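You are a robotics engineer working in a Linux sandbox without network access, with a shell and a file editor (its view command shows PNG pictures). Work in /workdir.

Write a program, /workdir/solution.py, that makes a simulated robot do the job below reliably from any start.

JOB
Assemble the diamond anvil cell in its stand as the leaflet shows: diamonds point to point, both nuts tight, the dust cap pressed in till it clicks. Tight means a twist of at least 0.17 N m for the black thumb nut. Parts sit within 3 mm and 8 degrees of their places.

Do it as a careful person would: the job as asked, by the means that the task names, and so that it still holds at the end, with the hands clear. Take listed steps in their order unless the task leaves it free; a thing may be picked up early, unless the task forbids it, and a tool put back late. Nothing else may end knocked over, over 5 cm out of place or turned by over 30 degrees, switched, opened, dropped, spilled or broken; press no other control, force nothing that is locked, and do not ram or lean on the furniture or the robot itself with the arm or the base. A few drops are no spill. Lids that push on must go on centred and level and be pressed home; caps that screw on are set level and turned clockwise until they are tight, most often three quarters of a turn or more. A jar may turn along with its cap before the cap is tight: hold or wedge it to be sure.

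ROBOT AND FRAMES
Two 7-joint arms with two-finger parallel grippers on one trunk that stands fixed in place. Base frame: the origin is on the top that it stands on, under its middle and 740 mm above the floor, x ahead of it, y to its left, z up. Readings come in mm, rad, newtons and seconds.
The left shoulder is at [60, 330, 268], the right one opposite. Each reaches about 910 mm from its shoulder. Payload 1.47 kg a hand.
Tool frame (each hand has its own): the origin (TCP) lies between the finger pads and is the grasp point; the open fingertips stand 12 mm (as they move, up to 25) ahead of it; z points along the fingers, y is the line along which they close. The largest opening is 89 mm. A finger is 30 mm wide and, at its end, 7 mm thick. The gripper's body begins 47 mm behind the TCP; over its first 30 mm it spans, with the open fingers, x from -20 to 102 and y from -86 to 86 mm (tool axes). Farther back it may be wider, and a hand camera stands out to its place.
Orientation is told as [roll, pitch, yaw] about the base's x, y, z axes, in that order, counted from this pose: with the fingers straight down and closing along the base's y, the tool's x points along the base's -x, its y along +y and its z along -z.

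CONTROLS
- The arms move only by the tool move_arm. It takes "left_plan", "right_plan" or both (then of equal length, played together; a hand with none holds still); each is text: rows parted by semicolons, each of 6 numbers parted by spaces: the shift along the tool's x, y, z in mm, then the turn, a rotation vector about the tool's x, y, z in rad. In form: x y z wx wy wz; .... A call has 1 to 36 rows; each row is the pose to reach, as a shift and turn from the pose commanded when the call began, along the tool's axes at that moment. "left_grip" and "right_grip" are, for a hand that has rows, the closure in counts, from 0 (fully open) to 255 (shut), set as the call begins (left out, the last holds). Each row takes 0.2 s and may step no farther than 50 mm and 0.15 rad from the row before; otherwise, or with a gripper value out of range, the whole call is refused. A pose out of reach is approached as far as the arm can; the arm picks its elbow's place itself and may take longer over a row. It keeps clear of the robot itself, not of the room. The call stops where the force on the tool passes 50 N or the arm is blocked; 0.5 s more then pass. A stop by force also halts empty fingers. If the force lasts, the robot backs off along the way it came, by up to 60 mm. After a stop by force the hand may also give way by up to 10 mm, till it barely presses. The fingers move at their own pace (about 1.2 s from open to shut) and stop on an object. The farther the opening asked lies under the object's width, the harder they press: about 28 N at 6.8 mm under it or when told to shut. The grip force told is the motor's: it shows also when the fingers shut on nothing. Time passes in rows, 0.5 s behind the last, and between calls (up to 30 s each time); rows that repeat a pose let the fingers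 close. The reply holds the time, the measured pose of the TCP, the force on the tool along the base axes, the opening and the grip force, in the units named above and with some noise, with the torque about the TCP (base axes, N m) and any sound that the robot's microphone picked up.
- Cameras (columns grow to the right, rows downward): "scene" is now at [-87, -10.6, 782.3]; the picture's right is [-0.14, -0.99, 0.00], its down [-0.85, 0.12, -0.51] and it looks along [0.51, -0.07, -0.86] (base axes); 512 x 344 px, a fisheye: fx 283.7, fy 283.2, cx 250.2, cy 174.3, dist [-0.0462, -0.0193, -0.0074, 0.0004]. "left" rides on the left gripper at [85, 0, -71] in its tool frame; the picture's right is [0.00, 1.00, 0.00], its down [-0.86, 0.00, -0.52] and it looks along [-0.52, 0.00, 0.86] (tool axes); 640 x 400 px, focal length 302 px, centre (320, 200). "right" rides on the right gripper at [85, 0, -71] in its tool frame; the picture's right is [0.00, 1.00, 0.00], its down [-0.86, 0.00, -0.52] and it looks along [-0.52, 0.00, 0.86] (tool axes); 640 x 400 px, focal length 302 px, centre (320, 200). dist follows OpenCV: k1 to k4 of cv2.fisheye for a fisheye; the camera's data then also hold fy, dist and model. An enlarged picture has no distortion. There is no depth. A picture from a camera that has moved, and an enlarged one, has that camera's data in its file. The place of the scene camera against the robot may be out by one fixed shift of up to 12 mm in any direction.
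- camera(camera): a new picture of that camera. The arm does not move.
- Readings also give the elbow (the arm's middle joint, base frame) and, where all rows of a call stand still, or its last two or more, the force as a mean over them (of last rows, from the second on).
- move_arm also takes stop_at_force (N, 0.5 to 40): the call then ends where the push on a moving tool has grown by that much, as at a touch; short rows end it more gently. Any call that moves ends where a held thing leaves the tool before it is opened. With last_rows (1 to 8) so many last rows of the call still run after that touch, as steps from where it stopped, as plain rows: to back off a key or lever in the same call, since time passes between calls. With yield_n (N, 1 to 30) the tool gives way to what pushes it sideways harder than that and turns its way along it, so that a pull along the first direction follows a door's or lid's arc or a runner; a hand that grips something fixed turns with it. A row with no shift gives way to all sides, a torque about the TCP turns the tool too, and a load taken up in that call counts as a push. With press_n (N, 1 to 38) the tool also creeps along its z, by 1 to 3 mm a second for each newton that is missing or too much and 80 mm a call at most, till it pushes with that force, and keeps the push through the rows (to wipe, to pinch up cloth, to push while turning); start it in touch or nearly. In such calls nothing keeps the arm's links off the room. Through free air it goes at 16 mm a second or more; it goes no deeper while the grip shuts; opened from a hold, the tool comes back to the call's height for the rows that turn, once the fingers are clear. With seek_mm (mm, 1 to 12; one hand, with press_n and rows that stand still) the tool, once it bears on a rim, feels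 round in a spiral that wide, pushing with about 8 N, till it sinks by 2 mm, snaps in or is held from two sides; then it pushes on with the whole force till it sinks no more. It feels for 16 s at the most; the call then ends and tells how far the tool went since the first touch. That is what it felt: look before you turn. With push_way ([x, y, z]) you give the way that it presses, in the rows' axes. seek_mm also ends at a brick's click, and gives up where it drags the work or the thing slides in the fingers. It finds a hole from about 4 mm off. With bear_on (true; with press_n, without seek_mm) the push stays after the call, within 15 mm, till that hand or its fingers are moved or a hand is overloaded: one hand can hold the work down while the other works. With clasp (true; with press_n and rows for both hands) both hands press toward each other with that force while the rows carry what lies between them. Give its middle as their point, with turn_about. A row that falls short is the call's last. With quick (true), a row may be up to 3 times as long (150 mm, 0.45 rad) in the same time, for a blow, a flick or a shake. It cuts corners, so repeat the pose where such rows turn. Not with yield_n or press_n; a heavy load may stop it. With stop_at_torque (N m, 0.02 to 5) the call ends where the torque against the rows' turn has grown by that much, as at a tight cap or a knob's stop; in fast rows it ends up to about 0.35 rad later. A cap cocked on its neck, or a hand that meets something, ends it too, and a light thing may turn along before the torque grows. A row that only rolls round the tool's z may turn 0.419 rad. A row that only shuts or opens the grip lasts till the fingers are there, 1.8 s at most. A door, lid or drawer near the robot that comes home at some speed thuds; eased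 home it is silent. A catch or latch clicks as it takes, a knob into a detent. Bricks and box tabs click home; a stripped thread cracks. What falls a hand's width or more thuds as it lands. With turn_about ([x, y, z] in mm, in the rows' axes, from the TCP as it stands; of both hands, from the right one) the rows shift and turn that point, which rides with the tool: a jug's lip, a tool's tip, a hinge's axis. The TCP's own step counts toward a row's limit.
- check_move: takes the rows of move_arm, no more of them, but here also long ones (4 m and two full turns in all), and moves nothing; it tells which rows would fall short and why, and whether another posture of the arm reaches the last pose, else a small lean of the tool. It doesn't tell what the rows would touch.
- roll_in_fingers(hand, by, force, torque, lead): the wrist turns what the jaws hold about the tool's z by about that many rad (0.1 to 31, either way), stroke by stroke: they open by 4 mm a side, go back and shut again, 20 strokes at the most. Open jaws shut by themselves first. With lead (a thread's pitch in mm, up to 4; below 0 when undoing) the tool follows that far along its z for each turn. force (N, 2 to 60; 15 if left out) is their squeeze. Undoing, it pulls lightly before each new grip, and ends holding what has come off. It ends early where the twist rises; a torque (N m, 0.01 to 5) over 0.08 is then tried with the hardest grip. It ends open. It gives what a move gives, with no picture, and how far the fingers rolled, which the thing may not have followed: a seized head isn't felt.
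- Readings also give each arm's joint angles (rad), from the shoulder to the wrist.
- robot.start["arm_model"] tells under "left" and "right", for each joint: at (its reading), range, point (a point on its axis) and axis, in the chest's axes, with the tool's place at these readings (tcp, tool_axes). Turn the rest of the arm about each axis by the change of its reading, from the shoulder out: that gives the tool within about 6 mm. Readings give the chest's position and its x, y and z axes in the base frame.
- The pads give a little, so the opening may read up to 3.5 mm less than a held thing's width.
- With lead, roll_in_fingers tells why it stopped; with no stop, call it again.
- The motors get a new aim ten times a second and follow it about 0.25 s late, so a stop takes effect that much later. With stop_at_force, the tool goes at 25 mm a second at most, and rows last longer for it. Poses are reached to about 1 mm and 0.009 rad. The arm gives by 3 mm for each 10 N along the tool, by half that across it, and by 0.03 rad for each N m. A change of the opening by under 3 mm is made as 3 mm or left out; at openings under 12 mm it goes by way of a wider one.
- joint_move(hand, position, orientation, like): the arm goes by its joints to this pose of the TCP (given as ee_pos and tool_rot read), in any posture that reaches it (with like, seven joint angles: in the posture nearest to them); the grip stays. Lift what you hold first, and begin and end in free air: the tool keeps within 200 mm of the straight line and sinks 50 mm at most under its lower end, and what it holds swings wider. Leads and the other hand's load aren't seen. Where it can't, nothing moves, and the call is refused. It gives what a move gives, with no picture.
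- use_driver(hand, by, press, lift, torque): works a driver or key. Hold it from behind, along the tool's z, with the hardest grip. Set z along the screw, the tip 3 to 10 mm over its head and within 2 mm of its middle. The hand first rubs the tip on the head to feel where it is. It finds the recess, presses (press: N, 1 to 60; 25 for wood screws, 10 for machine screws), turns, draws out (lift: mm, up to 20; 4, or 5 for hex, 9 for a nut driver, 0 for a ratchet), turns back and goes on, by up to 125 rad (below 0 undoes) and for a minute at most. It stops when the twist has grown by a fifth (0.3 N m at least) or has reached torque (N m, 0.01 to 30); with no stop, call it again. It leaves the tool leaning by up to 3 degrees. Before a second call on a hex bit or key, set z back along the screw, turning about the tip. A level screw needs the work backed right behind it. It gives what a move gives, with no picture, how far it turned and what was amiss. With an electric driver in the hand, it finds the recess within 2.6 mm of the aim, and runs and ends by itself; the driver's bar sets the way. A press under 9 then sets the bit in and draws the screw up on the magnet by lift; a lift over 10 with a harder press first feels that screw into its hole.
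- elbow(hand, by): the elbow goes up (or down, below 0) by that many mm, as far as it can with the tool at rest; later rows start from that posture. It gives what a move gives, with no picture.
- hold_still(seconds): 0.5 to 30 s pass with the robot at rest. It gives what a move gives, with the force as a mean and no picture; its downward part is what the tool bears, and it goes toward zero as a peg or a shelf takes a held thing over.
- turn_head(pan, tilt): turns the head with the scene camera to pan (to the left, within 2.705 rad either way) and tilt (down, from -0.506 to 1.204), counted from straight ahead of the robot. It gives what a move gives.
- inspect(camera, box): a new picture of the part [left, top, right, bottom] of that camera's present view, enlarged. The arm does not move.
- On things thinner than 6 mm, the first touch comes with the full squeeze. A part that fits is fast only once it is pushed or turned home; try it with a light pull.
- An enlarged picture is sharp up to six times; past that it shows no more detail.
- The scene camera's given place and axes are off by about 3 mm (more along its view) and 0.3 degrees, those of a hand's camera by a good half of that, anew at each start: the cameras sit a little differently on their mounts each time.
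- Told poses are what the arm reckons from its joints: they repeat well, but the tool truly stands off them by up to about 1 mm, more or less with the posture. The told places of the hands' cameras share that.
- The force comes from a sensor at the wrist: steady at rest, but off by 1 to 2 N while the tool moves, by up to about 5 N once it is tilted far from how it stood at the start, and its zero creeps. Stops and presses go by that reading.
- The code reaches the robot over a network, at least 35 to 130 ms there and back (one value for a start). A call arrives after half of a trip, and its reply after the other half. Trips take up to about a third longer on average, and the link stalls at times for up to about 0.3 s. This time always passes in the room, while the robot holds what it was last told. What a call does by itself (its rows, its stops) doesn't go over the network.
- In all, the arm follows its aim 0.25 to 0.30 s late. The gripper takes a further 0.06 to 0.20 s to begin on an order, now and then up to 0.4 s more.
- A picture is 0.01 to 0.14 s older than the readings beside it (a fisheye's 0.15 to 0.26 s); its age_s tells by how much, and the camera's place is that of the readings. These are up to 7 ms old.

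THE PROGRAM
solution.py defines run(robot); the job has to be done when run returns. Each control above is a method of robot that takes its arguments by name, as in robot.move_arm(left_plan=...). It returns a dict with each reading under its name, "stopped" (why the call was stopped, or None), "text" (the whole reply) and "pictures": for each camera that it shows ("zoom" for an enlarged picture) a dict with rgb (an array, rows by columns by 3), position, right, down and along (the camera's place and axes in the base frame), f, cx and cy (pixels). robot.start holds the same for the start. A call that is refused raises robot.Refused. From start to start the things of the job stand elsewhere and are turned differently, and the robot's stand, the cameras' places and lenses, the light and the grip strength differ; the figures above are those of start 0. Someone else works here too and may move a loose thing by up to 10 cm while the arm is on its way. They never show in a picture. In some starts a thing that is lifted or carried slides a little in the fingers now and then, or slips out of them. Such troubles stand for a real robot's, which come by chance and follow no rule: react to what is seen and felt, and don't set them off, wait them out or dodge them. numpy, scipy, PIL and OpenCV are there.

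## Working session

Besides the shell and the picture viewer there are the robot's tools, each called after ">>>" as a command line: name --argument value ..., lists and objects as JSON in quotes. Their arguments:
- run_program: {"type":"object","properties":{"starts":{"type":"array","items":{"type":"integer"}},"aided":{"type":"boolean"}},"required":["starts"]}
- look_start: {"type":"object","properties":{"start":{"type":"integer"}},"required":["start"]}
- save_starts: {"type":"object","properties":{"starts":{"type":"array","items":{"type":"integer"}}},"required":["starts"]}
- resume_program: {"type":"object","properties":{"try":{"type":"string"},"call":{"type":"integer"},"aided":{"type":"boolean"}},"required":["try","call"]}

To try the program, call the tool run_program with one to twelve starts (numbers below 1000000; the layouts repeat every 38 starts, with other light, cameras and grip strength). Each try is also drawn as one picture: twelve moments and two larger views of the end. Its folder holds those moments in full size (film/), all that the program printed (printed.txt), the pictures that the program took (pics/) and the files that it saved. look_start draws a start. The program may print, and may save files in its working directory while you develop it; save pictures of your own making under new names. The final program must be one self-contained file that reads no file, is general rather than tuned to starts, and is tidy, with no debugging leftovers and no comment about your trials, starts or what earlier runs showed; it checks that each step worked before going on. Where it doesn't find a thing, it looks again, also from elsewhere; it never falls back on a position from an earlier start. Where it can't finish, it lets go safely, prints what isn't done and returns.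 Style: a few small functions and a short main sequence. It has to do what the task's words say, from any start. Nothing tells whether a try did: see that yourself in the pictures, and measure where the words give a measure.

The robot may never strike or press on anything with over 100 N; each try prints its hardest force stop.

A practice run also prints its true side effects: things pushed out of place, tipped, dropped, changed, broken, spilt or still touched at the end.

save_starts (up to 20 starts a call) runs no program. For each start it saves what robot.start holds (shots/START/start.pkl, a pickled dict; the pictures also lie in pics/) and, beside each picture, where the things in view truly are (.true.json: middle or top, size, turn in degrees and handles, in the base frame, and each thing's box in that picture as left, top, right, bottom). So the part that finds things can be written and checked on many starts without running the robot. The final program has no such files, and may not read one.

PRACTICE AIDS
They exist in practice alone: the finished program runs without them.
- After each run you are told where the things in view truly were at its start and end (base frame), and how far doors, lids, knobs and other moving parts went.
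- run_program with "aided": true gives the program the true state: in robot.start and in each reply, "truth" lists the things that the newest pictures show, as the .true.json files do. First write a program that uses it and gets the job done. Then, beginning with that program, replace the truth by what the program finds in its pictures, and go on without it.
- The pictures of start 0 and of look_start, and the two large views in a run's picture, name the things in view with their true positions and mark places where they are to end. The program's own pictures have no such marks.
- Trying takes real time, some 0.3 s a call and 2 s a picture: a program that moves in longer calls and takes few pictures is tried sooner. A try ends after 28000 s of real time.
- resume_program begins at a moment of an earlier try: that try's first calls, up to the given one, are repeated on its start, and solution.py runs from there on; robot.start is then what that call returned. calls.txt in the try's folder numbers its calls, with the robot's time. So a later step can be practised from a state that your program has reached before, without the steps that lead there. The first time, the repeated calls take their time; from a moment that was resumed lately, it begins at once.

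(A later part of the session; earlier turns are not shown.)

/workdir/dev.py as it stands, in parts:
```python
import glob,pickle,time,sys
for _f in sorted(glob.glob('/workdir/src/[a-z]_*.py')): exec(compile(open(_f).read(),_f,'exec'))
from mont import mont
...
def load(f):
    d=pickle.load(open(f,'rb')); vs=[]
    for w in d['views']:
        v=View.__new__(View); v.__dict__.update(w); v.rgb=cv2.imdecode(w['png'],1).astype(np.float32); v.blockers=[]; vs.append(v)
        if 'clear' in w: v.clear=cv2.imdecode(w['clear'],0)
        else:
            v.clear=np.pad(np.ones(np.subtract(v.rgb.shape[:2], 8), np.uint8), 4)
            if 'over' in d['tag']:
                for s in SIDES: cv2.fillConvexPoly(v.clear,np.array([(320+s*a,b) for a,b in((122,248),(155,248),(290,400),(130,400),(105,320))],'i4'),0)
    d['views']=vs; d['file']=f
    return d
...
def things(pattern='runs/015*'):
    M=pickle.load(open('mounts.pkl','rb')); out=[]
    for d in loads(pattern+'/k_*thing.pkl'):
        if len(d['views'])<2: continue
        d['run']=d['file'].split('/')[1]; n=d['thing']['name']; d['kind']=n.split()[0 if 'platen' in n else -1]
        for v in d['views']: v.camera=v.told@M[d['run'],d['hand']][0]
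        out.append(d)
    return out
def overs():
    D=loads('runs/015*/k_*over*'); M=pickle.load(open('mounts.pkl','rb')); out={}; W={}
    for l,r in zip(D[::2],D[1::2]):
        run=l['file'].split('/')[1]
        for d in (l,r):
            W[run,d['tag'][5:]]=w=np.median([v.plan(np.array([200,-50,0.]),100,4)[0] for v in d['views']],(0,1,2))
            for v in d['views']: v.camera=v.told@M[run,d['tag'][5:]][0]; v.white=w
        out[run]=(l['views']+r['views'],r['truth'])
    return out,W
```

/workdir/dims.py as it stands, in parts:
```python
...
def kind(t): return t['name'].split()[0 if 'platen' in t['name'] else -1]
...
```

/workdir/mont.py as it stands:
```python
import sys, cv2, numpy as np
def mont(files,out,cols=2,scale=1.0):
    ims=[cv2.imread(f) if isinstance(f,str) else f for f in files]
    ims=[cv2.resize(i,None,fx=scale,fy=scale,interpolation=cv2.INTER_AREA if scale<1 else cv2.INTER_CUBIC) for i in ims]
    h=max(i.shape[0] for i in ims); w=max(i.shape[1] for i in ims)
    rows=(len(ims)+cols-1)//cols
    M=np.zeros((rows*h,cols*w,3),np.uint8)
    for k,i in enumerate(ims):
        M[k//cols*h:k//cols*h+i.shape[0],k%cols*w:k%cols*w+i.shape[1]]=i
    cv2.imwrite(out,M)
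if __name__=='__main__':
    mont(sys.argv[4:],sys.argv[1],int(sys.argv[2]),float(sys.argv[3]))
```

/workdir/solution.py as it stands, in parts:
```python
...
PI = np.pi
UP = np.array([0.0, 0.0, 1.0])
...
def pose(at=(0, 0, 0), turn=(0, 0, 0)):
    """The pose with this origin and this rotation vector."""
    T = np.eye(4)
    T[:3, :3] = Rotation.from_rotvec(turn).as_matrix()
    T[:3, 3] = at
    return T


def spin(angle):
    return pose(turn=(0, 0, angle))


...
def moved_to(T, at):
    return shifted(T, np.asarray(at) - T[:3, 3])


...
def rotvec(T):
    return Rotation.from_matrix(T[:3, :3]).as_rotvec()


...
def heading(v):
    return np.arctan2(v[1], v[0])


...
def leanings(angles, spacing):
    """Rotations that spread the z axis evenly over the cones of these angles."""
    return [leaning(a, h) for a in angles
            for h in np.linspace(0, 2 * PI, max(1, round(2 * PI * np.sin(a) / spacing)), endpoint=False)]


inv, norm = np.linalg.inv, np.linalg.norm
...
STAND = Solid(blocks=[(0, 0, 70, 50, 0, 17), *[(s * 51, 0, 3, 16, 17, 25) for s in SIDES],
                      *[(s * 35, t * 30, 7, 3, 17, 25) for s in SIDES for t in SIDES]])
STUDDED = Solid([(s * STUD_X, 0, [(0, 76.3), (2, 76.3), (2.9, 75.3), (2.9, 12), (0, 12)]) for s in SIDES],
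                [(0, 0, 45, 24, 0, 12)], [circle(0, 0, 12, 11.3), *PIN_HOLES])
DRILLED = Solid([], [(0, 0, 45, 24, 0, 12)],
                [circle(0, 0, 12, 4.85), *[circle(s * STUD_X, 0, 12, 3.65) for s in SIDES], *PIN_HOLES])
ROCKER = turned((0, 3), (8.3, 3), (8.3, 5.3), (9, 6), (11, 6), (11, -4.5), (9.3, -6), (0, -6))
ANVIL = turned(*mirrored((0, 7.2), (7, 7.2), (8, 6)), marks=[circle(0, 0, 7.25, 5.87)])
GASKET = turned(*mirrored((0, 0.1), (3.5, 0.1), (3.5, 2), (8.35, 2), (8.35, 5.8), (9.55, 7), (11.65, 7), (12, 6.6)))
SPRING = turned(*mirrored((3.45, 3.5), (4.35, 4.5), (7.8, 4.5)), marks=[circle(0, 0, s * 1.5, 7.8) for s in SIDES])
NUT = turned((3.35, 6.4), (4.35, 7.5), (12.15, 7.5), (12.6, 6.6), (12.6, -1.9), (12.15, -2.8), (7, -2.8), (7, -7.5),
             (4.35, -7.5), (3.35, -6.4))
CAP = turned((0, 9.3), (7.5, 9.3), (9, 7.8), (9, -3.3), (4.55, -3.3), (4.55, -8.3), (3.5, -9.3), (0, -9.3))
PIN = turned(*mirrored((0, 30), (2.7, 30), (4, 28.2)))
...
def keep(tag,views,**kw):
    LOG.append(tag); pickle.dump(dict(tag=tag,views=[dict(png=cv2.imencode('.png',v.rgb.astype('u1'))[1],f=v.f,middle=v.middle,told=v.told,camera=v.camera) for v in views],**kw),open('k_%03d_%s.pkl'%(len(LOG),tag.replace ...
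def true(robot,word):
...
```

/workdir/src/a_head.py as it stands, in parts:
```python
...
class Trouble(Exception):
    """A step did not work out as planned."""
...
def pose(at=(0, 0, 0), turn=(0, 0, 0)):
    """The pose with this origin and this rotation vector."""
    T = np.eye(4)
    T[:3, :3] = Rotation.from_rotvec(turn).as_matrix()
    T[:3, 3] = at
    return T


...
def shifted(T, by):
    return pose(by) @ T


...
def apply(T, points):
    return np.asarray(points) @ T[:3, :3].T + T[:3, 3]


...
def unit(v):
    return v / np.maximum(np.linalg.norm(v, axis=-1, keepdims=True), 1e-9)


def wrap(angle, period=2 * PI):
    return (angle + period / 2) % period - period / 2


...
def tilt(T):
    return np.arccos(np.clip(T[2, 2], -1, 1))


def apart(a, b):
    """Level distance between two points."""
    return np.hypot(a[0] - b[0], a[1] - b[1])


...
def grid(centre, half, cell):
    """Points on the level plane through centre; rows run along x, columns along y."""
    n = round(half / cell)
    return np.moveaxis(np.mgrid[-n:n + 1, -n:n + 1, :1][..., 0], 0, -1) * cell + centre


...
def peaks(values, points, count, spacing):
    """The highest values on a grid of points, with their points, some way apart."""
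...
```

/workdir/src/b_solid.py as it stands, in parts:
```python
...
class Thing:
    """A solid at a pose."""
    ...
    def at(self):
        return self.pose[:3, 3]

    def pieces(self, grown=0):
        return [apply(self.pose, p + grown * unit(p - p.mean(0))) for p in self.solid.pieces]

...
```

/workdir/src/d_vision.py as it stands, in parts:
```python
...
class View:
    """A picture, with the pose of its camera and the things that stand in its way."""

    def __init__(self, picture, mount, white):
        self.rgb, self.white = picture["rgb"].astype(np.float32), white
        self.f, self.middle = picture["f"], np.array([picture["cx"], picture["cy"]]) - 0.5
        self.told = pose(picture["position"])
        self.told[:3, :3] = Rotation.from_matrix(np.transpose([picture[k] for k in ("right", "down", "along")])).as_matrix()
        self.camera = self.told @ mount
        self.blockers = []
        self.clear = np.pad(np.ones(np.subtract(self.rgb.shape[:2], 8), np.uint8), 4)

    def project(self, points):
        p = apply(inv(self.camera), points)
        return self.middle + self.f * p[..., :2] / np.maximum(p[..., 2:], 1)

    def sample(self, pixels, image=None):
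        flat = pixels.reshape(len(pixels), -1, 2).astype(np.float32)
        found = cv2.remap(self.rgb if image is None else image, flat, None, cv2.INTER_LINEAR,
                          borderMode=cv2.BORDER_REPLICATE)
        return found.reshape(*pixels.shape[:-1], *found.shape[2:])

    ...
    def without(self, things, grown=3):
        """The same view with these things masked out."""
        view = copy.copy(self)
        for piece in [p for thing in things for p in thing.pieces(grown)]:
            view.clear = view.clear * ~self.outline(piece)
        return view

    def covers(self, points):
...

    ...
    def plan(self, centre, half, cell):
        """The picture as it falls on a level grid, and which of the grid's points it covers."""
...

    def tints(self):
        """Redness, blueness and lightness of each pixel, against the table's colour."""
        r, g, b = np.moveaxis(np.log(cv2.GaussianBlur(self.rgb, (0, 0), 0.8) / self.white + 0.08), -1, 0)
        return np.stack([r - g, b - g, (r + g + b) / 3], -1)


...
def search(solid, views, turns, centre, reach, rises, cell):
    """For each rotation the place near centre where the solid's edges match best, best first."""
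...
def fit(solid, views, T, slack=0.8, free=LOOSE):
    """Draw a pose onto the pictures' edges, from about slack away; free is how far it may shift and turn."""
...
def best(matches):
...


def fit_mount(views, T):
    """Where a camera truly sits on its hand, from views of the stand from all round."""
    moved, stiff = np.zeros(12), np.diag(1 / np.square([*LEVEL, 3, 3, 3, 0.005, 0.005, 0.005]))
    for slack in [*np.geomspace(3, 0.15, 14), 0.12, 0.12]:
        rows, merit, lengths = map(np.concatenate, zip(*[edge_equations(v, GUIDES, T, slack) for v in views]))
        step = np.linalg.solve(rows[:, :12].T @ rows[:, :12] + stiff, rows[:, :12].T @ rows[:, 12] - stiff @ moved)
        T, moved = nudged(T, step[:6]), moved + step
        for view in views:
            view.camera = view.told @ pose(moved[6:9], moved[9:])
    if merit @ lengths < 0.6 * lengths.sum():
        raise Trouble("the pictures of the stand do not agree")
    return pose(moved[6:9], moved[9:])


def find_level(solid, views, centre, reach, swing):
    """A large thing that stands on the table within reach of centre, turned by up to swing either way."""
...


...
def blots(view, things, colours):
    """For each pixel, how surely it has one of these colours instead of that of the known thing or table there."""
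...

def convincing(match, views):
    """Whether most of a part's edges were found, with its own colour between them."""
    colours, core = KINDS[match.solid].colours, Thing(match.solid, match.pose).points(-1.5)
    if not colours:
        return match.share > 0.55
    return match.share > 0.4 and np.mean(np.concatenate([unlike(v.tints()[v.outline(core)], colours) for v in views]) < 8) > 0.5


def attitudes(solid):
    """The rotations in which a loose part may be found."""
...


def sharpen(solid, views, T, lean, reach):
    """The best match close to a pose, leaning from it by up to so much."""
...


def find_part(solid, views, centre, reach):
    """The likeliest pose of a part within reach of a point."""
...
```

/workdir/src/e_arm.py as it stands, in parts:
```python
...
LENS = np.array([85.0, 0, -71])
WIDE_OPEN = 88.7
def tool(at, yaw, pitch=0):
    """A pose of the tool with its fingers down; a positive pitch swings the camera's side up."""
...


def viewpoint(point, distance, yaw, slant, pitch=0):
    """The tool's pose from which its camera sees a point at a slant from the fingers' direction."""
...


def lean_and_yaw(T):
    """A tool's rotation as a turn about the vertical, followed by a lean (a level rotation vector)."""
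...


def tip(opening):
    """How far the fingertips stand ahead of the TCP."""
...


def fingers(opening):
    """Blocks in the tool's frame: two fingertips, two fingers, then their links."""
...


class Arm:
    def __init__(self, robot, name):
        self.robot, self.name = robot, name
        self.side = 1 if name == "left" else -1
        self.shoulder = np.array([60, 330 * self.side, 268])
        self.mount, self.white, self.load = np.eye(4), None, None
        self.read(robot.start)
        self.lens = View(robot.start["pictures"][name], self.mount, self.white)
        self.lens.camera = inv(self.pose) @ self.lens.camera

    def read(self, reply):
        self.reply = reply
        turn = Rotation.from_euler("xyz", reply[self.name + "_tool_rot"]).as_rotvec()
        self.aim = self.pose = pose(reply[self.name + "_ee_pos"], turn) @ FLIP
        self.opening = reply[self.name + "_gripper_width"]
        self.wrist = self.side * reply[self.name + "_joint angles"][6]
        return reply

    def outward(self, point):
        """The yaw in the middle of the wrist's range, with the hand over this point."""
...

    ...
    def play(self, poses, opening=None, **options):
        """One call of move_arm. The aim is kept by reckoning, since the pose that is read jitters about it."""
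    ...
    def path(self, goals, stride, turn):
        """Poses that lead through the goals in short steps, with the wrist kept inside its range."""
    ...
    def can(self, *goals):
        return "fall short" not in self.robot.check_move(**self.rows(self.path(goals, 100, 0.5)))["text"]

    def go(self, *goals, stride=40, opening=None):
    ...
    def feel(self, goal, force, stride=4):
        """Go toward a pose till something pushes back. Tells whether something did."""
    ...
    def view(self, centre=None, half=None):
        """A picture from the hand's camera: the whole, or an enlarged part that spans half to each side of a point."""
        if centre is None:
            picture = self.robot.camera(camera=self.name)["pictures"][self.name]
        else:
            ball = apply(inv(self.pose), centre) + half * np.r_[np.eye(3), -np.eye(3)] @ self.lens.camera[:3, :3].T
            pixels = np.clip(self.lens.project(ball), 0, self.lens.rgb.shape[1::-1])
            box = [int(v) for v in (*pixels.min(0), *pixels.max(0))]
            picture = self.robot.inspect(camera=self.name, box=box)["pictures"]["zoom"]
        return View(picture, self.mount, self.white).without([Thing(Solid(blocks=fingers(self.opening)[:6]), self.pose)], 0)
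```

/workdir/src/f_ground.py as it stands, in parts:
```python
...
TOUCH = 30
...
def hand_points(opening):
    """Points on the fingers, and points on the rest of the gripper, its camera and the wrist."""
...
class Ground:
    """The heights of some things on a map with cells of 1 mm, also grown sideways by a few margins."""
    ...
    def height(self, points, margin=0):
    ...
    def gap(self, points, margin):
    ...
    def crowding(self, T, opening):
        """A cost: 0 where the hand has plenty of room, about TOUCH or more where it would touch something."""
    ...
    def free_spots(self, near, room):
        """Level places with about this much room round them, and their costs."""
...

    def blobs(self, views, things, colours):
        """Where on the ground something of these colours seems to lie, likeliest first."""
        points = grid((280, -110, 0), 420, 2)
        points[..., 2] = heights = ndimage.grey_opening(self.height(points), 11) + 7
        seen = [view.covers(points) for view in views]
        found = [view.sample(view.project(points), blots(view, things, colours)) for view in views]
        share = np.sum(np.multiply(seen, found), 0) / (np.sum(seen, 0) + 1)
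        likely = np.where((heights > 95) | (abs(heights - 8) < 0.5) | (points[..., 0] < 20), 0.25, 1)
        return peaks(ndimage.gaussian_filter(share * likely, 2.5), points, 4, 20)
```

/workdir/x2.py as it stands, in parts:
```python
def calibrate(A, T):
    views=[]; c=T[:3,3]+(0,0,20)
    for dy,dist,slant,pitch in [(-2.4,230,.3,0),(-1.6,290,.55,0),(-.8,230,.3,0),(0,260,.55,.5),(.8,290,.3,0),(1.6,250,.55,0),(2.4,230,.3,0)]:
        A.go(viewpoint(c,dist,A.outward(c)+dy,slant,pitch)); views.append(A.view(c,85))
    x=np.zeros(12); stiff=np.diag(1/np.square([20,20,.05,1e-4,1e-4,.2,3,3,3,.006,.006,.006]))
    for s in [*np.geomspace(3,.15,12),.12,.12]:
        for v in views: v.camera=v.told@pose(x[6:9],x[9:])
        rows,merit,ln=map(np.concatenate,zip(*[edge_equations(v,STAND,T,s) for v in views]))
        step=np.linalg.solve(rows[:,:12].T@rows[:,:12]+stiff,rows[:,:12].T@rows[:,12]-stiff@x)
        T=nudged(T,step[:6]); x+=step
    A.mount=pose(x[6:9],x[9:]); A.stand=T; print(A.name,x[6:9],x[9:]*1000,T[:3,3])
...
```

```bash
cd /workdir && python3 - <<'E'
p='/workdir/src/f_ground.py'; s=open(p).read()
i=s.index("    def blobs(")
s=s[:i]+'''    def blobs(self, views, pictures):
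        """The places just over the ground where these pictures of the views are brightest together."""
        points = grid((280, -110, 0), 420, 2)
        points[..., 2] = ndimage.grey_opening(self.height(points), 11) + 7
        total = sum(view.covers(points) * view.sample(view.project(points), p) for view, p in zip(views, pictures))
        share = total / (sum(view.covers(points) for view in views) + 1) / (1 + ((points[..., 0] - 270) / 330) ** 6)
        return [point for value, point in peaks(ndimage.gaussian_filter(share, 2.5), points, 12, 20) if value > 0.08]
'''
open(p,'w').write(s)
E
cat > src/g_bench.py <<'E'


# ---------------------------------------------------------------- the bench

PARKED = {"left": tool((330, 330, 280), PI), "right": tool((330, -500, 320), PI)}
LOOKOUTS = {"left": [tool((400, 110, 300), PI, 0.2), tool((290, 60, 300), PI), tool((260, 10, 300), PI / 2)],
            "right": [tool((420, -260, 300), PI, 0.2), tool((290, -240, 300), PI), tool((260, -170, 300), -PI / 2)]}
TALLEST_PART = 96
Option = namedtuple("Option", "cost arm pose detail")


def alike(A, B):
    return norm(A[:3, 3] - B[:3, 3]) < 40 and A[:3, 2] @ B[:3, 2] > 0.97 and A[:3, 0] @ B[:3, 0] > 0.8


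def strain(arm, T):
    """A cost for leaning the hand, for pointing it away from its shoulder and for winding up its wrist."""
    yaw = arm.outward(T[:3, 3])
    away, wound = -T[0, 2] * np.cos(yaw) - T[1, 2] * np.sin(yaw), abs(wrap(lean_and_yaw(T)[1] - yaw))
    return (PI - tilt(T)) ** 2 + 40 * max(0, away - 0.4) + 0.1 * wound + 20 * max(0, wound - 2.5)


class Bench:
    """Both arms, and what is known about the things in front of them."""

    def __init__(self, robot):
        self.arms = [Arm(robot, name) for name in ("left", "right")]
        self.unparked, self.surveys = set(self.arms), 0
        self.boards, self.scenery, self.loose, self.done = [], [], [], []
        self.stand = self.ground = None

    @property
    def step(self):
        return STEPS[min(len(self.done), len(STEPS) - 1)]

    @property
    def seat(self):
        return self.stand @ self.step.pose

    @property
    def cell(self):
        return [Thing(STAND, self.stand)] + [Thing(step.solid, self.stand @ step.pose) for step in self.done]

    def remap(self):
        self.ground = Ground(self.boards + self.scenery + self.cell + self.loose)

    def use(self, arm):
        """Park every arm but this one."""
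        for other in [a for a in self.arms if a in self.unparked and a is not arm]:
            other.go(*self.route(other, PARKED[other.name]))
        self.unparked = {arm}

    def route(self, arm, goal):
        """Up, across and down to a goal, well over everything on the way."""
        if self.ground is None:
            return [goal]
        points = np.concatenate([*hand_points(round(arm.opening)), *(arm.load.pieces() if arm.load else [])])
        swept = np.array([apply(T, points) - T[2, 3] * UP for T in [arm.aim, *arm.path([goal], 25, 0.2)]])
        level = min((np.maximum(self.ground.height(swept, 14), TALLEST_PART) - swept[..., 2]).max() + 14, 300)
        return [shifted(T, max(0, level - T[2, 3]) * UP) for T in (arm.aim, goal)] + [goal]

    def travel(self, arm, goal, opening=None):
        self.use(arm)
        arm.go(*self.route(arm, goal), opening=opening)

    def options(self, arms, T, opening, cost=0, detail=None):
        """What it costs each of these arms to take a pose."""
        if T[2, 2] > -0.19:
            return []
        cost += self.ground.crowding(T, opening)
        return [Option(cost + strain(arm, T) + 12 * (arm is not arms[0]), arm, T, detail) for arm in arms]

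    def choose(self, options, limit=1.7 * TOUCH):
        """The cheapest option that its arm can reach."""
        missed = []
        for option in sorted((o for o in options if o.cost < limit), key=lambda o: o.cost):
            if len(missed) < 60 and not any(o.arm is option.arm and alike(o.pose, option.pose) for o in missed):
                self.use(option.arm)
                if option.arm.can(*self.route(option.arm, option.pose)):
                    return option
                missed.append(option)
        raise Trouble("there is no room for the hand")

    def nearest_arms(self, point):
        return sorted(self.arms, key=lambda arm: apart(arm.shoulder, point) - 60 * (arm in self.unparked))

    def viewpoints(self, arms, point, earlier):
        """Options for a free sight of a point, at a good angle to an earlier view."""
        for arm, swing, (slant, pitch), distance in product(arms, np.arange(-2.4, 2.5, 0.4),
                                                            ((0.5, 0), (0.3, -0.3), (0.25, -0.5)), (240, 300)):
            T = viewpoint(point, distance, arm.outward(point) + swing + 0.2 * np.sin(self.surveys), slant, pitch)
            sight = unit(apply(T, LENS) - point)
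            hidden = self.ground.gap(point + np.outer(np.arange(14, 200, 2), sight), 1) < 0
            angles = [np.arccos(min(1, sight @ unit(view.camera[:3, 3] - point))) for view in earlier]
            cost = 3 * hidden - pitch + distance / 60 + 6 * sum(abs(a - 0.72) for a in angles) + 12 * (arm is not arms[0])
            yield from self.options([arm], T, WIDE_OPEN, cost + 0.4 * abs(abs(swing) - 0.8))

    def look(self, point, half):
        """Two enlarged views of a point, from different sides."""
        views, arms = [], self.nearest_arms(point)
        for _ in range(2):
            option = self.choose(self.viewpoints(arms, point, views))
            self.travel(option.arm, option.pose, WIDE_OPEN)
            views.append(option.arm.view(point, half))
            views[-1].blockers = [thing for thing in self.boards + self.cell + self.loose if apart(thing.at, point) < 150]
        return views

    def look_round(self):
        """Views of the whole bench, each time from somewhat other places."""
        views, phase = [], 2.4 * self.surveys
        change = pose((25 * np.cos(phase) - 25, 50 * np.sin(phase), 0), (0, 0, 0.4 * np.sin(2 * phase)))
        self.surveys += 1
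        for arm in self.arms:
            own = []
            for T in LOOKOUTS[arm.name]:
                self.travel(arm, T @ change, WIDE_OPEN)
                own.append(arm.view())
            arm.white = np.median([view.plan(np.array([200, -50, 0.0]), 100, 4)[0] for view in own], (0, 1, 2))
            views += [(arm, view) for view in own]
        return views
E
```

```text
(no output)
```

```bash
cd /workdir && python3 - <<'E'
def sub(p,a,b,n=1):
    s=open(p).read(); assert a in s,(p,a); open(p,'w').write(s.replace(a,b) if n==0 else s.replace(a,b,n))
p='src/d_vision.py'
sub(p,'''    """A picture, with the pose of its camera and the things that stand in its way."""

    def __init__(self, picture, mount, white):
        self.rgb, self.white = picture["rgb"].astype(np.float32), white''','''    """A picture from an arm's camera, with the things that stand in its way."""

    def __init__(self, picture, arm):
        self.rgb, self.arm = picture["rgb"].astype(np.float32), arm''')
sub(p,'''        self.camera = self.told @ mount
''','')
sub(p,'''    def project(self, points):''','''    @property
    def camera(self):
        return self.told @ self.arm.mount

    def project(self, points):''')
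sub(p,'/ self.white +','/ self.arm.white +')
sub(p,'''def fit_mount(views, T):
    """Where a camera truly sits on its hand, from views of the stand from all round."""''','''def fit_mount(arm, views, T):
    """Work out where a camera truly sits on its hand, from views all round the stand. Gives the stand's pose."""
    arm.mount = pose()''')
sub(p,'''        for view in views:
            view.camera = view.told @ pose(moved[6:9], moved[9:])
''','''        arm.mount = pose(moved[6:9], moved[9:])
''')
sub(p,'''    return pose(moved[6:9], moved[9:])''','    return T')
p='src/e_arm.py'
sub(p,'''View(robot.start["pictures"][name], self.mount, self.white)
        self.lens.camera = inv(self.pose) @ self.lens.camera''','''View(robot.start["pictures"][name], self)
        self.lens.told = inv(self.pose) @ self.lens.told''')
sub(p,'View(picture, self.mount, self.white)','View(picture, self)')
p='src/g_bench.py'
sub(p,'''            own = []
            for T in LOOKOUTS[arm.name]:
                self.travel(arm, T @ change, WIDE_OPEN)
                own.append(arm.view())
            arm.white = np.median([view.plan(np.array([200, -50, 0.0]), 100, 4)[0] for view in own], (0, 1, 2))
            views += [(arm, view) for view in own]
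''','''            for T in LOOKOUTS[arm.name]:
                self.travel(arm, T @ change, WIDE_OPEN)
                views.append(arm.view())
            if arm.white is None:
                arm.white = np.median([view.plan(np.array([200, -50, 0.0]), 100, 4)[0] for view in views[-3:]], (0, 1, 2))
''')
p='dev.py'
sub(p,"v=View.__new__(View); v.__dict__.update(w);","v=View.__new__(View); cam=w.pop('camera'); v.__dict__.update(w); v.arm=NS(mount=inv(v.told)@cam,white=w.get('white'));")
sub(p,"import glob,pickle,time,sys","import glob,pickle,time,sys\nfrom types import SimpleNamespace as NS")
sub(p,"v.camera=v.told@M[d['run'],d['hand']][0]","v.arm.mount=M[d['run'],d['hand']][0]")
sub(p,"v.camera=v.told@M[run,d['tag'][5:]][0]; v.white=w","v.arm.mount=M[run,d['tag'][5:]][0]; v.arm.white=w")
E
cat > ed.py <<'E'
def sub(p,a,b,n=1):
    p=__import__('glob').glob('/workdir/src/%s_*'%p)[0] if len(p)==1 else p
    s=open(p).read(); assert a in s,(p,a); open(p,'w').write(s.replace(a,b) if n==0 else s.replace(a,b,n))
E
cat > src/h_survey.py <<'E'


# ---------------------------------------------------------------- finding things

def find_stand(bench, views):
    match = find_level(STAND, [view.without(bench.boards, 0) for view in views], (290, -60), 230, PI / 2)
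    if match.share < 0.5:
        raise Trouble("the stand is not in sight")
    turned_round = bench.stand is not None and match.pose[:3, 0] @ bench.stand[:3, 0] < 0
    bench.stand = match.pose @ spin(PI * turned_round)


def calibrate(bench, arm):
    centre, views = bench.stand[:3, 3] + 25 * UP, []
    for swing, distance, slant in ((-2.6, 210, 0.3), (-1.75, 320, 0.55), (-0.9, 210, 0.5), (0, 320, 0.25),
                                   (0.9, 210, 0.3), (1.75, 320, 0.55), (2.6, 210, 0.5)):
        bench.travel(arm, viewpoint(centre, distance, arm.outward(centre) + swing, slant))
        views.append(arm.view(centre, 62))
    bench.stand = fit_mount(arm, views, bench.stand)


def find_furniture(bench, views):
    """The two boards, and the things round the bench that the hands must keep off."""
    found = bench.cell

    def add(solid, centre, reach, swing):
        match = find_level(solid, [view.without(found, 0) for view in views], centre[:2], reach, swing)
        found.append(Thing(solid, match.pose))
        return [found[-1]] if match.share > 0.35 else []

    boards = add(ANVIL_BOARD, (300, -270), 150, 0.3) + add(PLATEN_BOARD, (300, 100), 160, 0.4)
    if len(boards) < 2:
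        raise Trouble("the boards are not in sight")
    basket = add(BASKET, apply(boards[0].pose, (170, 610, 0)), 70, 0.4)
    leaflet = [Thing(LEAFLET, rim.pose) for rim in add(LEAFLET_RIM, apply(boards[0].pose, (175, 230, 0)), 70, 0.3)]
    bench.boards, bench.scenery = boards, [*basket, *leaflet, Thing(CART, boards[0].pose), Thing(ROBOT, pose())]


def follow_stand(bench, views):
    """Bring the stand's pose up to date, by its guides or by the uppermost platen in it."""
    mark = ([Thing(GUIDES, pose())] + [step for step in bench.done if step.solid in PLATENS])[-1]
    guess = shifted(bench.stand, -bench.stand[2, 3] * UP) @ mark.pose
    match = best(fit(mark.solid, views, guess, slack, (5, 5, 0.02, 1e-5, 1e-5, 0.1)) for slack in (1, 3))
    if match.share < 0.5:
        raise Trouble("the stand is not where it was")
    bench.stand = match.pose @ inv(mark.pose)


def examine(bench, solids, point, expected=None):
    """Look closely for a part of one of these kinds that is not known yet."""
    half, reach = (62, 15) if solids[0] in PLATENS else (42, 9) if solids[0] is PIN else (28, 9)
    views = bench.look(point, half)
    matches = [find_part(solid, views, point, reach) for solid in solids]
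    if expected is not None:
        matches.append(fit(solids[0], views, expected, 1))
    known = bench.loose + bench.cell
    match = best(m for m in matches if convincing(m, views))
    if match and all(norm(thing.at - match.pose[:3, 3]) > 6 for thing in known):
        return Thing(match.solid, match.pose)


def hunches(bench, views, solid):
    """Points at which a part may lie, likeliest first."""
    views = [view.without(bench.loose + [t for t in bench.cell if not t.solid.blocks]) for view in views]
    if KINDS[solid].colours:
        pictures = [blots(view, bench.boards + bench.cell, KINDS[solid].colours)
                    * np.float32(0.4 + 0.6 * view.without(bench.scenery).clear) for view in views]
        yield from bench.ground.blobs(views, pictures)[:6]
    else:
        if solid is PIN:
            yield from apply(bench.boards[0].pose, [(*holder, 38) for holder in PIN_HOLDERS])
        model, turns, y = (PIN, leanings([PI / 2], 0.1), -180) if solid is PIN else (DRILLED, attitudes(DRILLED), 60)
        hidden = bench.scenery + bench.cell
        for _ in range(3):
            views = [view.without(hidden) for view in views]
            hidden = [Thing(model, search(model, views, turns, np.array([280.0, y, 4]), 240, [-4, 0, 4], 2.5)[0])]
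            yield hidden[0].at
    if solid is bench.step.solid:
        yield bench.seat[:3, 3] + 4 * UP


def take_stock(bench, views):
    """Look for every part that is still needed and whose place is not known."""
    def missing(solid):
        return sum(s.solid is solid for s in STEPS) > sum(t.solid is solid for t in bench.done + bench.loose)

    small = CAP, ROCKER, GASKET, SPRING, NUT, ANVIL
    for family in PLATENS, (PIN,), small:
        for solid in filter(missing, family):
            for point in hunches(bench, views, solid):
                if all(apart(point, part.at) > 14 for part in bench.loose):
                    bench.loose += filter(None, [examine(bench, family, point)])
                    bench.remap()
                if not missing(solid):
                    break


def survey(bench):
    views = bench.look_round()
    find_stand(bench, views)
    if not bench.boards:
        for arm in reversed(bench.arms):
            calibrate(bench, arm)
        find_furniture(bench, views)
    bench.remap()
    take_stock(bench, views)


def next_part(bench):
    """The loose part that suits the present step best, freshly seen from near by."""
    def effort(part):
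        upended = 0 if part.solid in EITHER_WAY_UP else tilt(part.pose @ bench.step.pose)
        return apart(part.at, bench.seat[:3, 3]) > 60, round(upended / 0.2), apart(part.at, bench.seat[:3, 3])

    part = min((part for part in bench.loose if part.solid is bench.step.solid), key=effort, default=None)
    if part:
        bench.loose.remove(part)
        bench.remap()
        part = examine(bench, [part.solid], part.at, part.pose)
    if not part:
        raise Trouble("it is not in sight")
    return part
E
cat > src/i_hands.py <<'E'


# ---------------------------------------------------------------- handling

SPARE = 6
DETOUR = 9
PITCHES = np.radians(np.arange(-90, 181, 15))
Hold = namedtuple("Hold", "pose width cost")


def spins(solid):
    """The turns about its own axis that leave a part as it was."""
    return [spin(a) for a in np.linspace(0, 2 * PI, 2 if solid in PLATENS else 24, endpoint=False)]


def holds(solid, pitches):
    """Ways to have a part between the fingers: the tool's pose when the part stands upright at the origin."""
    kind, (low, high) = KINDS[solid], KINDS[solid].band
    axis, end = np.outer(np.arange(low + 0.25, high, 0.5), UP), tip(kind.width)
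    for pitch, across, deep in product(pitches, (0, 5, -5, 9, -9, 12, -12), (-1, 0, 1, 2, 3.5, 5)):
        T = tool((0, 0, max(high - 5, (low + high) / 2)), 0, pitch) @ pose((across, 0, deep - end))
        x, _, z = apply(inv(T), axis).T
        grip = 0.5 * np.clip(np.minimum(15 - abs(x), end - z) / 3, 0, 1).sum() + 1.5
        if grip > 3.5 and (solid is not STUDDED or pitch == across == 0 and grip < kind.bite + 0.1):
            yield Hold(T, kind.width, 0.5 * max(0, kind.bite - grip) + 0.02 * deep + 0.05 * abs(across))
    if len(pitches) > 1 and kind.colours:
        z = solid.pieces[0][:, 2]
        for across, deep in product((0, 6, -6, 11, -11), (-3, -1, 1, 3)):
            T = tool((0, 0, (z.min() + z.max()) / 2), 0, PI / 2) @ spin(PI / 2) @ pose((across, 0, deep - end))
            yield Hold(T, np.ptp(z), 4 - deep + 0.05 * abs(across))


def seatings(bench, arms, hold):
    """Options for putting a part that is held in this way into its seat."""
    solid, seat = bench.step.solid, moved_to(bench.stand, bench.seat[:3, 3])
    askew, aside = PI - tilt(hold.pose), norm(inv(hold.pose)[:2, 3])
    if abs(hold.pose[2, 1]) > 0.2 or solid is NUT and (askew > 0.06 or aside > 1.6):
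        return []
    return [option for turn in spins(solid)
            for option in bench.options(arms, seat @ turn @ hold.pose, hold.width + SPARE, 6 * askew, turn)]


def restings(solid, hold):
    """Ways to set a held part down at the origin: the tool's poses, with a cost for how far from upright it will lie."""
    for pitch in np.radians(np.arange(-45, 76, 5)):
        T = tool((0, 0, 0), 0, pitch)
        part = Thing(solid, T @ inv(hold.pose))
        quarters = round(tilt(part.pose) / (PI / 2))
        wobble = abs(tilt(part.pose) - quarters * PI / 2) / (0.33 if quarters else KINDS[solid].steady + 1e-6)
        if wobble < 1 and (quarters or solid is not PIN):
            yield DETOUR * quarters + 3 * wobble ** 2, shifted(T, (*-part.at[:2], -part.points()[:, 2].min()))


def grasps(bench, part, pitches):
    """Options for picking a part up, each with its hold and whether it can go straight to its seat from there."""
    arms, bare = bench.nearest_arms(part.at), Ground([])
    T = part.pose @ moved_to(bench.step.pose, (0, 0, 0))
    if part.solid not in PLATENS:
        lean = min((0, PI / 2, PI), key=lambda level: abs(level - tilt(T)))
        T = pose(part.at) @ spin(heading(T[:3, 2])) @ pose(turn=(0, lean if abs(lean - tilt(T)) < 0.09 else tilt(T), 0))
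    frames = [T @ end @ turn for turn in spins(part.solid) for end in [pose(), FLIP][:1 + (part.solid in EITHER_WAY_UP)]]
    for hold in holds(part.solid, pitches):
        options = [option for frame in frames if frame[2, 2] > -0.1 or part.solid not in EITHER_WAY_UP
                   for option in bench.options(arms, frame @ hold.pose, hold.width + SPARE, hold.cost)]
        if not any(option.cost < 2 * TOUCH for option in options):
            continue
        direct = min([option.cost for option in seatings(bench, arms[:1], hold)], default=np.inf)
        detour = DETOUR + min([cost + bare.crowding(T, hold.width) for cost, T in restings(part.solid, hold)], default=np.inf)
        for option in options:
            blame = 6 * sum(alike(option.pose, T) for T in bench.failed_grasps)
            yield option._replace(cost=option.cost + min(direct, detour) + blame, detail=(hold, direct < detour))


def let_go(bench, arm, rise=20):
    """Open the fingers a little and draw them up. What they held lies loose from then on."""
    arm.grip(arm.opening + SPARE)
    if arm.load:
        bench.loose.append(Thing(arm.load.solid, arm.pose @ arm.load.pose))
        bench.remap()
    arm.load = None
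    arm.go(shifted(arm.aim, rise * UP), stride=8)


def pick_up(bench, part):
    """Gives the arm that holds the part, and whether it can go straight to its seat."""
    try:
        _, arm, T, (hold, direct) = bench.choose(grasps(bench, part, [0]), 3)
    except Trouble:
        _, arm, T, (hold, direct) = bench.choose(grasps(bench, part, PITCHES))
    bench.failed_grasps.append(T)
    way_in = unit(UP - T[2, 1] * T[:3, 1])
    bench.travel(arm, shifted(T, 50 * way_in), hold.width + SPARE)
    arm.go(shifted(T, 20 * way_in), stride=10)
    if arm.feel(T, 5) and norm(arm.pose[:3, 3] - T[:3, 3]) > 2.5:
        raise Trouble("the fingers met something on the way down")
    arm.grip(0)
    if abs(arm.opening - hold.width) > 2.5:
        let_go(bench, arm)
        raise Trouble("the fingers did not close on it")
    held = inv(arm.pose) @ T @ inv(hold.pose) @ moved_to(bench.step.pose, (0, 0, 0))
    arm.load = Thing(part.solid, shifted(held, (0, -(inv(arm.pose) @ T)[1, 3], 0)))
    arm.go(shifted(arm.aim, 25 * UP), stride=8)
    bench.failed_grasps.pop()
    return arm, direct


def check_hold(bench, arm):
    """See how the part really sits between the fingers."""
    solid, expected = arm.load.solid, arm.pose @ arm.load.pose
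    views = [arm.view(expected[:3, 3], 60 if solid in PLATENS else 40 if solid is PIN else 22)]
    match = fit(solid, views, expected, 0.7, (1, 1, 1, 0.02, 0.02, 0.02))
    slid = sharpen(solid, views, expected, 0.32, 6)
    match = slid if slid.score > 1.2 * match.score + 3 else match
    if not convincing(match, views):
        raise Trouble("it has moved in the fingers")
    arm.load.pose = inv(arm.pose) @ match.pose


def present_hold(bench, arm):
    return Hold(moved_to(bench.step.pose, (0, 0, 0)) @ inv(arm.load.pose), arm.opening, 0)


def set_down(bench, arm):
    """Put the held part on a free spot, as nearly upright as can be."""
    hold, solid = present_hold(bench, arm), arm.load.solid
    spots = bench.ground.free_spots(arm.pose[:3, 3], 70 if solid in (*PLATENS, PIN) else 42)
    T = bench.choose([option for (cost, T), (way, spot), turn in product(restings(solid, hold), spots, spins(None))
                      for option in bench.options([arm], shifted(turn @ T, spot), hold.width + SPARE, cost + way)], np.inf).pose
    bench.travel(arm, shifted(T, 30 * UP))
    arm.feel(shifted(T, 5 * UP), 4) or arm.feel(shifted(T, -8 * UP), 3, 1.2)
    let_go(bench, arm)


def lower(arm, height):
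    """Bring the held part down till the tool is at this height; where it lands on a rim, feel round for the hole."""
    for _ in range(3):
        if not arm.feel(moved_to(arm.aim, (*arm.aim[:2, 3], height - 7)), 4, 2):
            raise Trouble("it met nothing in its seat")
        if arm.pose[2, 3] < height + 1.5:
            return
        arm.play([arm.aim] * 3, press_n=8, seek_mm=3, push_way=list(-arm.aim[2, :3]))
    raise Trouble("it does not go into its seat")


def insert(bench, arm):
    """Carry the held part over the cell, check both in pictures and lower it into its seat."""
    _, _, T, turn = bench.choose(seatings(bench, [arm], present_hold(bench, arm)))
    centre = bench.stand[:3, 3] + 40 * UP
    bench.travel(arm, viewpoint(centre, 230, lean_and_yaw(T)[1], 0.2))
    check_hold(bench, arm)
    view = arm.view(centre, 65).without([Thing(arm.load.solid, arm.pose @ arm.load.pose)])
    view.blockers = bench.cell
    follow_stand(bench, [view])
    bench.remap()
    T = bench.choose([o for o in seatings(bench, [arm], present_hold(bench, arm)) if np.allclose(o.detail, turn)]).pose
    if arm.load.solid is NUT:
        T = shifted(T, NUT_TRAVEL * UP)
    bench.travel(arm, shifted(T, (KINDS[arm.load.solid].run + 10) * UP))
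    lower(arm, T[2, 3] + CAP_TRAVEL * (arm.load.solid is CAP))
E
cat > src/j_main.py <<'E'


# ---------------------------------------------------------------- the job

NUT_TRAVEL, CAP_TRAVEL = 7.3, 4
TRIES = 10


def screw_down(arm):
    for _ in range(5):
        reply = arm.read(arm.robot.roll_in_fingers(hand=arm.name, by=31, lead=1, torque=0.28))
        print("   roll", arm.pose[:3, 3], arm.opening, {k: v for k, v in reply.items() if not k.startswith(('left','right','truth','pict','text','chest','head'))})
        if reply["stopped"]:
            return


def press_home(arm):
    for _ in range(2):
        reply = arm.play([arm.aim] * 5, press_n=30, push_way=list(-arm.aim[2, :3]))
        print("   press", arm.pose[:3, 3], reply[arm.name + "_force"], {k: v for k, v in reply.items() if not k.startswith(('left','right','truth','pict','text','chest','head'))})


def seated(part, seat):
    turn = part.pose[:3, 2] @ seat[:3, 2]
    aligned = part.solid not in PLATENS or abs(part.pose[:3, 0] @ seat[:3, 0]) > np.cos(0.06)
    return aligned and norm(part.at - seat[:3, 3]) < 2.3 and (abs(turn) if part.solid in EITHER_WAY_UP else turn) > np.cos(0.1)


def advance(bench):
    """Look at the present step's part: tick it off if it sits in its place, else bring it nearer to that."""
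    part = next_part(bench)
    if seated(part, bench.seat):
        bench.done.append(bench.step)
        return
    arm, direct = pick_up(bench, part)
    if not direct:
        set_down(bench, arm)
        return
    insert(bench, arm)
    if part.solid is NUT:
        screw_down(arm)
    if part.solid is CAP:
        press_home(arm)
    let_go(bench, arm)


def empty_hands(bench):
    for arm in bench.arms:
        if arm.load:
            arm.grip(0)
            if arm.opening > 4:
                set_down(bench, arm)
            arm.load = None


def run(robot):
    bench, tries, lost = Bench(robot), Counter(), True
    while len(bench.done) < len(STEPS) and tries[bench.step] < TRIES:
        tries[bench.step] += 1
        try:
            if lost:
                empty_hands(bench)
                survey(bench)
                lost = False
            advance(bench)
        except (Trouble, robot.Refused) as trouble:
            print(f"{KINDS[bench.step.solid].name}: {trouble}")
            lost = True
    empty_hands(bench)
    bench.use(None)
    for step in STEPS[len(bench.done):]:
        print("Not done:", KINDS[step.solid].name)
E
python3 - <<'E'
from ed import sub
sub('g','self.stand = self.ground = None','self.stand, self.ground, self.failed_grasps = None, None, []')
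sub('c','(0, 12), 7, 6, 0, [])','(0, 12), 7, 6, 0.15, [])')
sub('c','(0, 12), 9, 31, 0, [])','(0, 12), 9, 31, 0.15, [])')
E
cat > mk.sh <<'E'
#!/bin/bash
# usage: mk.sh [extra files]: core sources + extras -> solution.py
cd /workdir; cat src/[a-z]_*.py "$@" > solution.py; python3 -m py_compile solution.py
E
cat > devlib.py <<'E'

import pickle,time,sys,traceback
np.set_printoptions(precision=1, suppress=True, linewidth=170)
LOG=[]; OUT=open('log.txt','w'); SPY=None; T0=time.time()
def say(*a): print(*a,file=OUT,flush=True)
_print=print
def print(*a,**k):
    if k: _print(*a,**k)
    else: say('!!',*a); _print(*[str(x)[:150] for x in a])
def extras(r): return {k:v for k,v in r.items() if v is not None and not k.startswith(('left_','right_','truth','pict','text','chest','head')) and k!='t'}
class Spy:
    def __init__(s,robot): s.robot=robot; s.start=robot.start; s.Refused=robot.Refused; s.truth=robot.start.get('truth',[]); s.n=0; s.t=0
    def __getattr__(s,k):
        f=getattr(s.robot,k)
        def g(**kw):
            r=f(**kw); s.n+=1; s.last=r; s.t=r.get('t',s.t)
            if r.get('pictures'): s.truth=r.get('truth',s.truth)
            o={a:b for a,b in kw.items() if 'plan' not in a and 'grip' not in a and a!='push_way'}
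            if k=='check_move':
                if 'fall short' in r['text']: say('      no:',r['text'][:140].replace('\n',' '))
            elif k not in('camera','inspect') and (extras(r) or o):
                h=kw.get('hand') or ('left' if 'left_plan' in kw else 'right'); e=extras(r)
                if 'changed by as much' in e.get('stopped',''): e['stopped']='touch'
                say('      #%d'%s.n,k,o,r[h+'_ee_pos'],'F',r[h+'_force'],'w',r[h+'_gripper_width'],e)
            return r
        return g
def keep(tag,views,**kw):
    LOG.append(tag); pickle.dump(dict(tag=tag,truth=SPY.truth,views=[dict(png=cv2.imencode('.png',v.rgb.astype('u1'))[1],clear=cv2.imencode('.png',v.clear)[1],f=v.f,middle=v.middle,told=v.told,camera=v.camera,white=v.arm.white,blk=pk(v.blockers)) for v in views],**kw),open('k_%03d_%s.pkl'%(len(LOG),tag.replace(' ','_')),'wb'))
    return len(LOG)
def nm(s): return [k for k,v in globals().items() if v is s and k.isupper()][0]
def pk(things): return [(nm(t.solid),t.pose) for t in things]
def show(T): return '%s t%.0f h%.0f'%(T[:3,3],np.degrees(tilt(T)),np.degrees(heading(T[:3,2] if .05<tilt(T)<3.1 else T[:3,0])))
def vs_truth(solid,T):
    w=KINDS[solid].name.split()[0 if solid in PLATENS else -1]; c=apply(T,(0,0,38 if solid is STUDDED else 6 if solid is DRILLED else 1 if solid is ANVIL else 0))
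    t=min([t for t in SPY.truth if w in t['name'] and 'size' in t and 'board' not in t['name'] and 'leaflet' not in t['name']],key=lambda t:norm(c-t['centre']),default=None)
    return 'err %s true t%d'%(c-t['centre'],t['tilt']) if t else ''
def around(owner,name):
    def deco(f):
        old=owner[name] if isinstance(owner,dict) else getattr(owner,name)
        new=lambda *a,**k:f(old,*a,**k)
        if isinstance(owner,dict): owner[name]=new
        else: setattr(owner,name,new)
    return deco
G=globals(); SEEN=[]
@around(G,'convincing')
def _(old,m,views):
    r=old(m,views); SEEN.append((m,r,views)); return r
def seen(): return ' '.join('%s:%.0f/%.2f%s'%(nm(m.solid),m.score,m.share,'' if r else 'x') for m,r,_ in SEEN)
@around(G,'examine')
def _(old,bench,solids,point,expected=None):
    SEEN.clear(); r=old(bench,solids,point,expected)
    n=keep('ex',SEEN[0][2],point=point,expected=expected,matches=[(nm(m.solid),m.pose) for m,_,_ in SEEN],found=r and pk([r])[0])
    say('  examine k%d'%n,point,'->',r and '%s %s %s'%(nm(r.solid),show(r.pose),vs_truth(r.solid,r.pose)),'|',seen()); return r
@around(G,'check_hold')
def _(old,bench,arm):
    SEEN.clear(); a=arm.load.pose
    try: return old(bench,arm)
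    finally:
        b=arm.load.pose; n=SEEN and keep('held',SEEN[0][2],hand=arm.pose,before=a,after=b,solid=nm(arm.load.solid),width=arm.opening)
        say('  in hand k%s'%n,b[:3,3]-a[:3,3],np.degrees(rotvec(b@inv(a))),vs_truth(arm.load.solid,arm.pose@b),seen())
@around(G,'follow_stand')
def _(old,bench,views):
    a=bench.stand; n=keep('stand',views,stand=a,done=len(bench.done)); old(bench,views); say('  stand k%d'%n,bench.stand[:3,3]-a[:3,3],'%.2f'%np.degrees(rotvec(bench.stand@inv(a))[2]))
@around(Bench,'look_round')
def _(old,bench):
    v=old(bench); say('look round k%d'%keep('over',v,things=pk(bench.boards+bench.scenery+bench.loose),stand=bench.stand,done=len(bench.done))); return v
@around(G,'calibrate')
def _(old,bench,arm):
    old(bench,arm); say('mount',arm.name,arm.mount[:3,3],rotvec(arm.mount)*1000,show(bench.stand))
@around(Bench,'choose')
def _(old,bench,options,*a):
    t=time.process_time(); o=old(bench,options,*a); who=sys._getframe(2).f_code.co_name
    if who!='look' or o.cost>8:
        d=' hold phi %.0f at %s w%.0f direct %s'%(180-np.degrees(tilt(o.detail[0].pose)),inv(o.detail[0].pose)[:3,3],o.detail[0].width,o.detail[1]) if who=='pick_up' else ''
        say('   ',who,o.arm.name,'cost %.1f'%o.cost,o.pose[:3,3],'lean',np.degrees(lean_and_yaw(o.pose)[0][:2]),'yaw %.0f'%np.degrees(lean_and_yaw(o.pose)[1]),d,'%.0fs'%(time.process_time()-t))
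    return o
@around(G,'advance')
def _(old,bench):
    say('== step',len(bench.done),nm(bench.step.solid),'call',SPY.n,'t',SPY.t,'real %.0f cpu %.0f'%(time.time()-T0,time.process_time()))
    pickle.dump(dict(boards=pk(bench.boards),scenery=pk(bench.scenery),loose=pk(bench.loose),done=len(bench.done),stand=bench.stand,arms=[(a.mount,a.white) for a in bench.arms]),open('state_%04d.pkl'%SPY.n,'wb'))
    return old(bench)
@around(G,'run')
def _(old,robot):
    global SPY
    SPY=Spy(robot)
    try: old(SPY)
    except Exception: say(traceback.format_exc()); raise
    say('end t',SPY.t,'real %.0f cpu %.0f'%(time.time()-T0,time.process_time()))
E
./mk.sh devlib.py && wc solution.py
```

```text
 1251  7675 60410 solution.py
```

>>> run_program --starts '[15]' --aided true

```text
start 15: the program ran to its end; ended at 939 s after 538 calls; force stops 0; side effects: none; picture: runs/016_start15/film.png
truly, at the start (base frame, mm): blue loading stand middle [310.0, -52.0, 13.0], turned -6.0 degrees; studded platen middle [382.0, 119.0, 46.0], turned 92.0 degrees; drilled platen middle [268.0, 191.0, 13.0], turned 65.0 degrees; copper gasket ring middle [232.0, -248.0, 15.0], turned -126.0 degrees; guide pin middle [371.0, -184.0, 38.0], turned 90.0 degrees; blue spring stack middle [401.0, -279.0, 13.0], turned -1.0 degrees; guide pin middle [370.0, -232.0, 38.0], turned 90.0 degrees; black thumb nut middle [352.0, -293.0, 16.0], turned -24.0 degrees; black thumb nut middle [378.0, -353.0, 16.0], turned 35.0 degrees; sponge middle [480.0, -601.0, 126.0]; anvil cell leaflet middle [591.0, -81.0, 133.0], turned -94.0 degrees; sponge middle [589.0, -611.0, 126.0]; lint-free cloth middle [287.0, -581.0, 111.0], its own corners [[376.0, -654.0, 111.0], [359.0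, -497.0, 112.0], [203.0, -511.0, 113.0], [219.0, -667.0, 111.0]], 100% lying open; platen board middle [324.0, 117.0, 4.0], turned -88.0 degrees; service report middle [511.0, -805.0, 110.0], its own corners [[406.0, -730.0, 110.0], [405.0, -878.0, 110.0], [615.0, -880.0, 110.0], [616.0, -732.0, 111.0]], 100% lying open; anvil board middle [306.0, -255.0, 11.0], turned -90.0 degrees
truly, at the end (base frame, mm): blue loading stand middle [310.0, -52.0, 13.0], turned -6.0 degrees; diamond anvil middle [196.0, -35.0, 8.0], turned -11.0 degrees; studded platen middle [310.0, -52.0, 57.0], turned 174.0 degrees; drilled platen middle [268.0, 191.0, 13.0], turned 65.0 degrees; diamond anvil middle [314.0, -231.0, 18.0], turned 90.0 degrees; copper gasket ring middle [232.0, -248.0, 15.0], turned -126.0 degrees; guide pin middle [371.0, -184.0, 38.0], turned 90.0 degrees; blue spring stack middle [401.0, -279.0, 13.0], turned -1.0 degrees; guide pin middle [370.0, -232.0, 38.0], turned 90.0 degrees; blue spring stack middle [340.0, -335.0, 13.0], turned -94.0 degrees; black thumb nut middle [352.0, -293.0, 16.0], turned -24.0 degrees; black thumb nut middle [378.0, -353.0, 16.0], turned 35.0 degrees; red dust cap middle [209.0, -347.0, 17.0], turned 167.0 degrees; lint-free cloth middle [287.0, -581.0, 111.0], its own corners [[376.0, -654.0, 111.0], [359.0, -497.0, 112.0], [203.0, -511.0, 113.0], [219.0, -667.0, 111.0]], 100% lying open; sponge middle [480.0, -601.0, 126.0]; blue lab t-shirt middle [535.0, 336.0, 48.0], its own corners (two of the hem, then the upper outer ends) [[536.0, 430.0, 8.0], [553.0, 324.0, 6.0], [413.0, 428.0, 16.0], [601.0, 399.0, 5.0]], the middle of its top edge [492.0, 229.0, 8.0], 12% lying open
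diamond anvil: it has moved in the fingers
diamond anvil: it has moved in the fingers
diamond anvil: it has moved in the fingers
diamond anvil: it has moved in the fingers
diamond anvil: it has moved in the fingers
diamond anvil: it has moved in the fingers
diamond anvil: it has moved in the fingers
diamond anvil: it has moved in the fingers
diamond anvil: it has moved in the fingers
diamond anvil: it has moved in the fingers
Not done: diamond anvil
Not done: copper gasket
Not done: diamond anvil
Not done: guide pin
Not done: guide pin
Not done: drilled platen
Not done: spring stack
Not done: spring stack
Not done: thumb nut
Not done: thumb nut
Not done: dust cap
```

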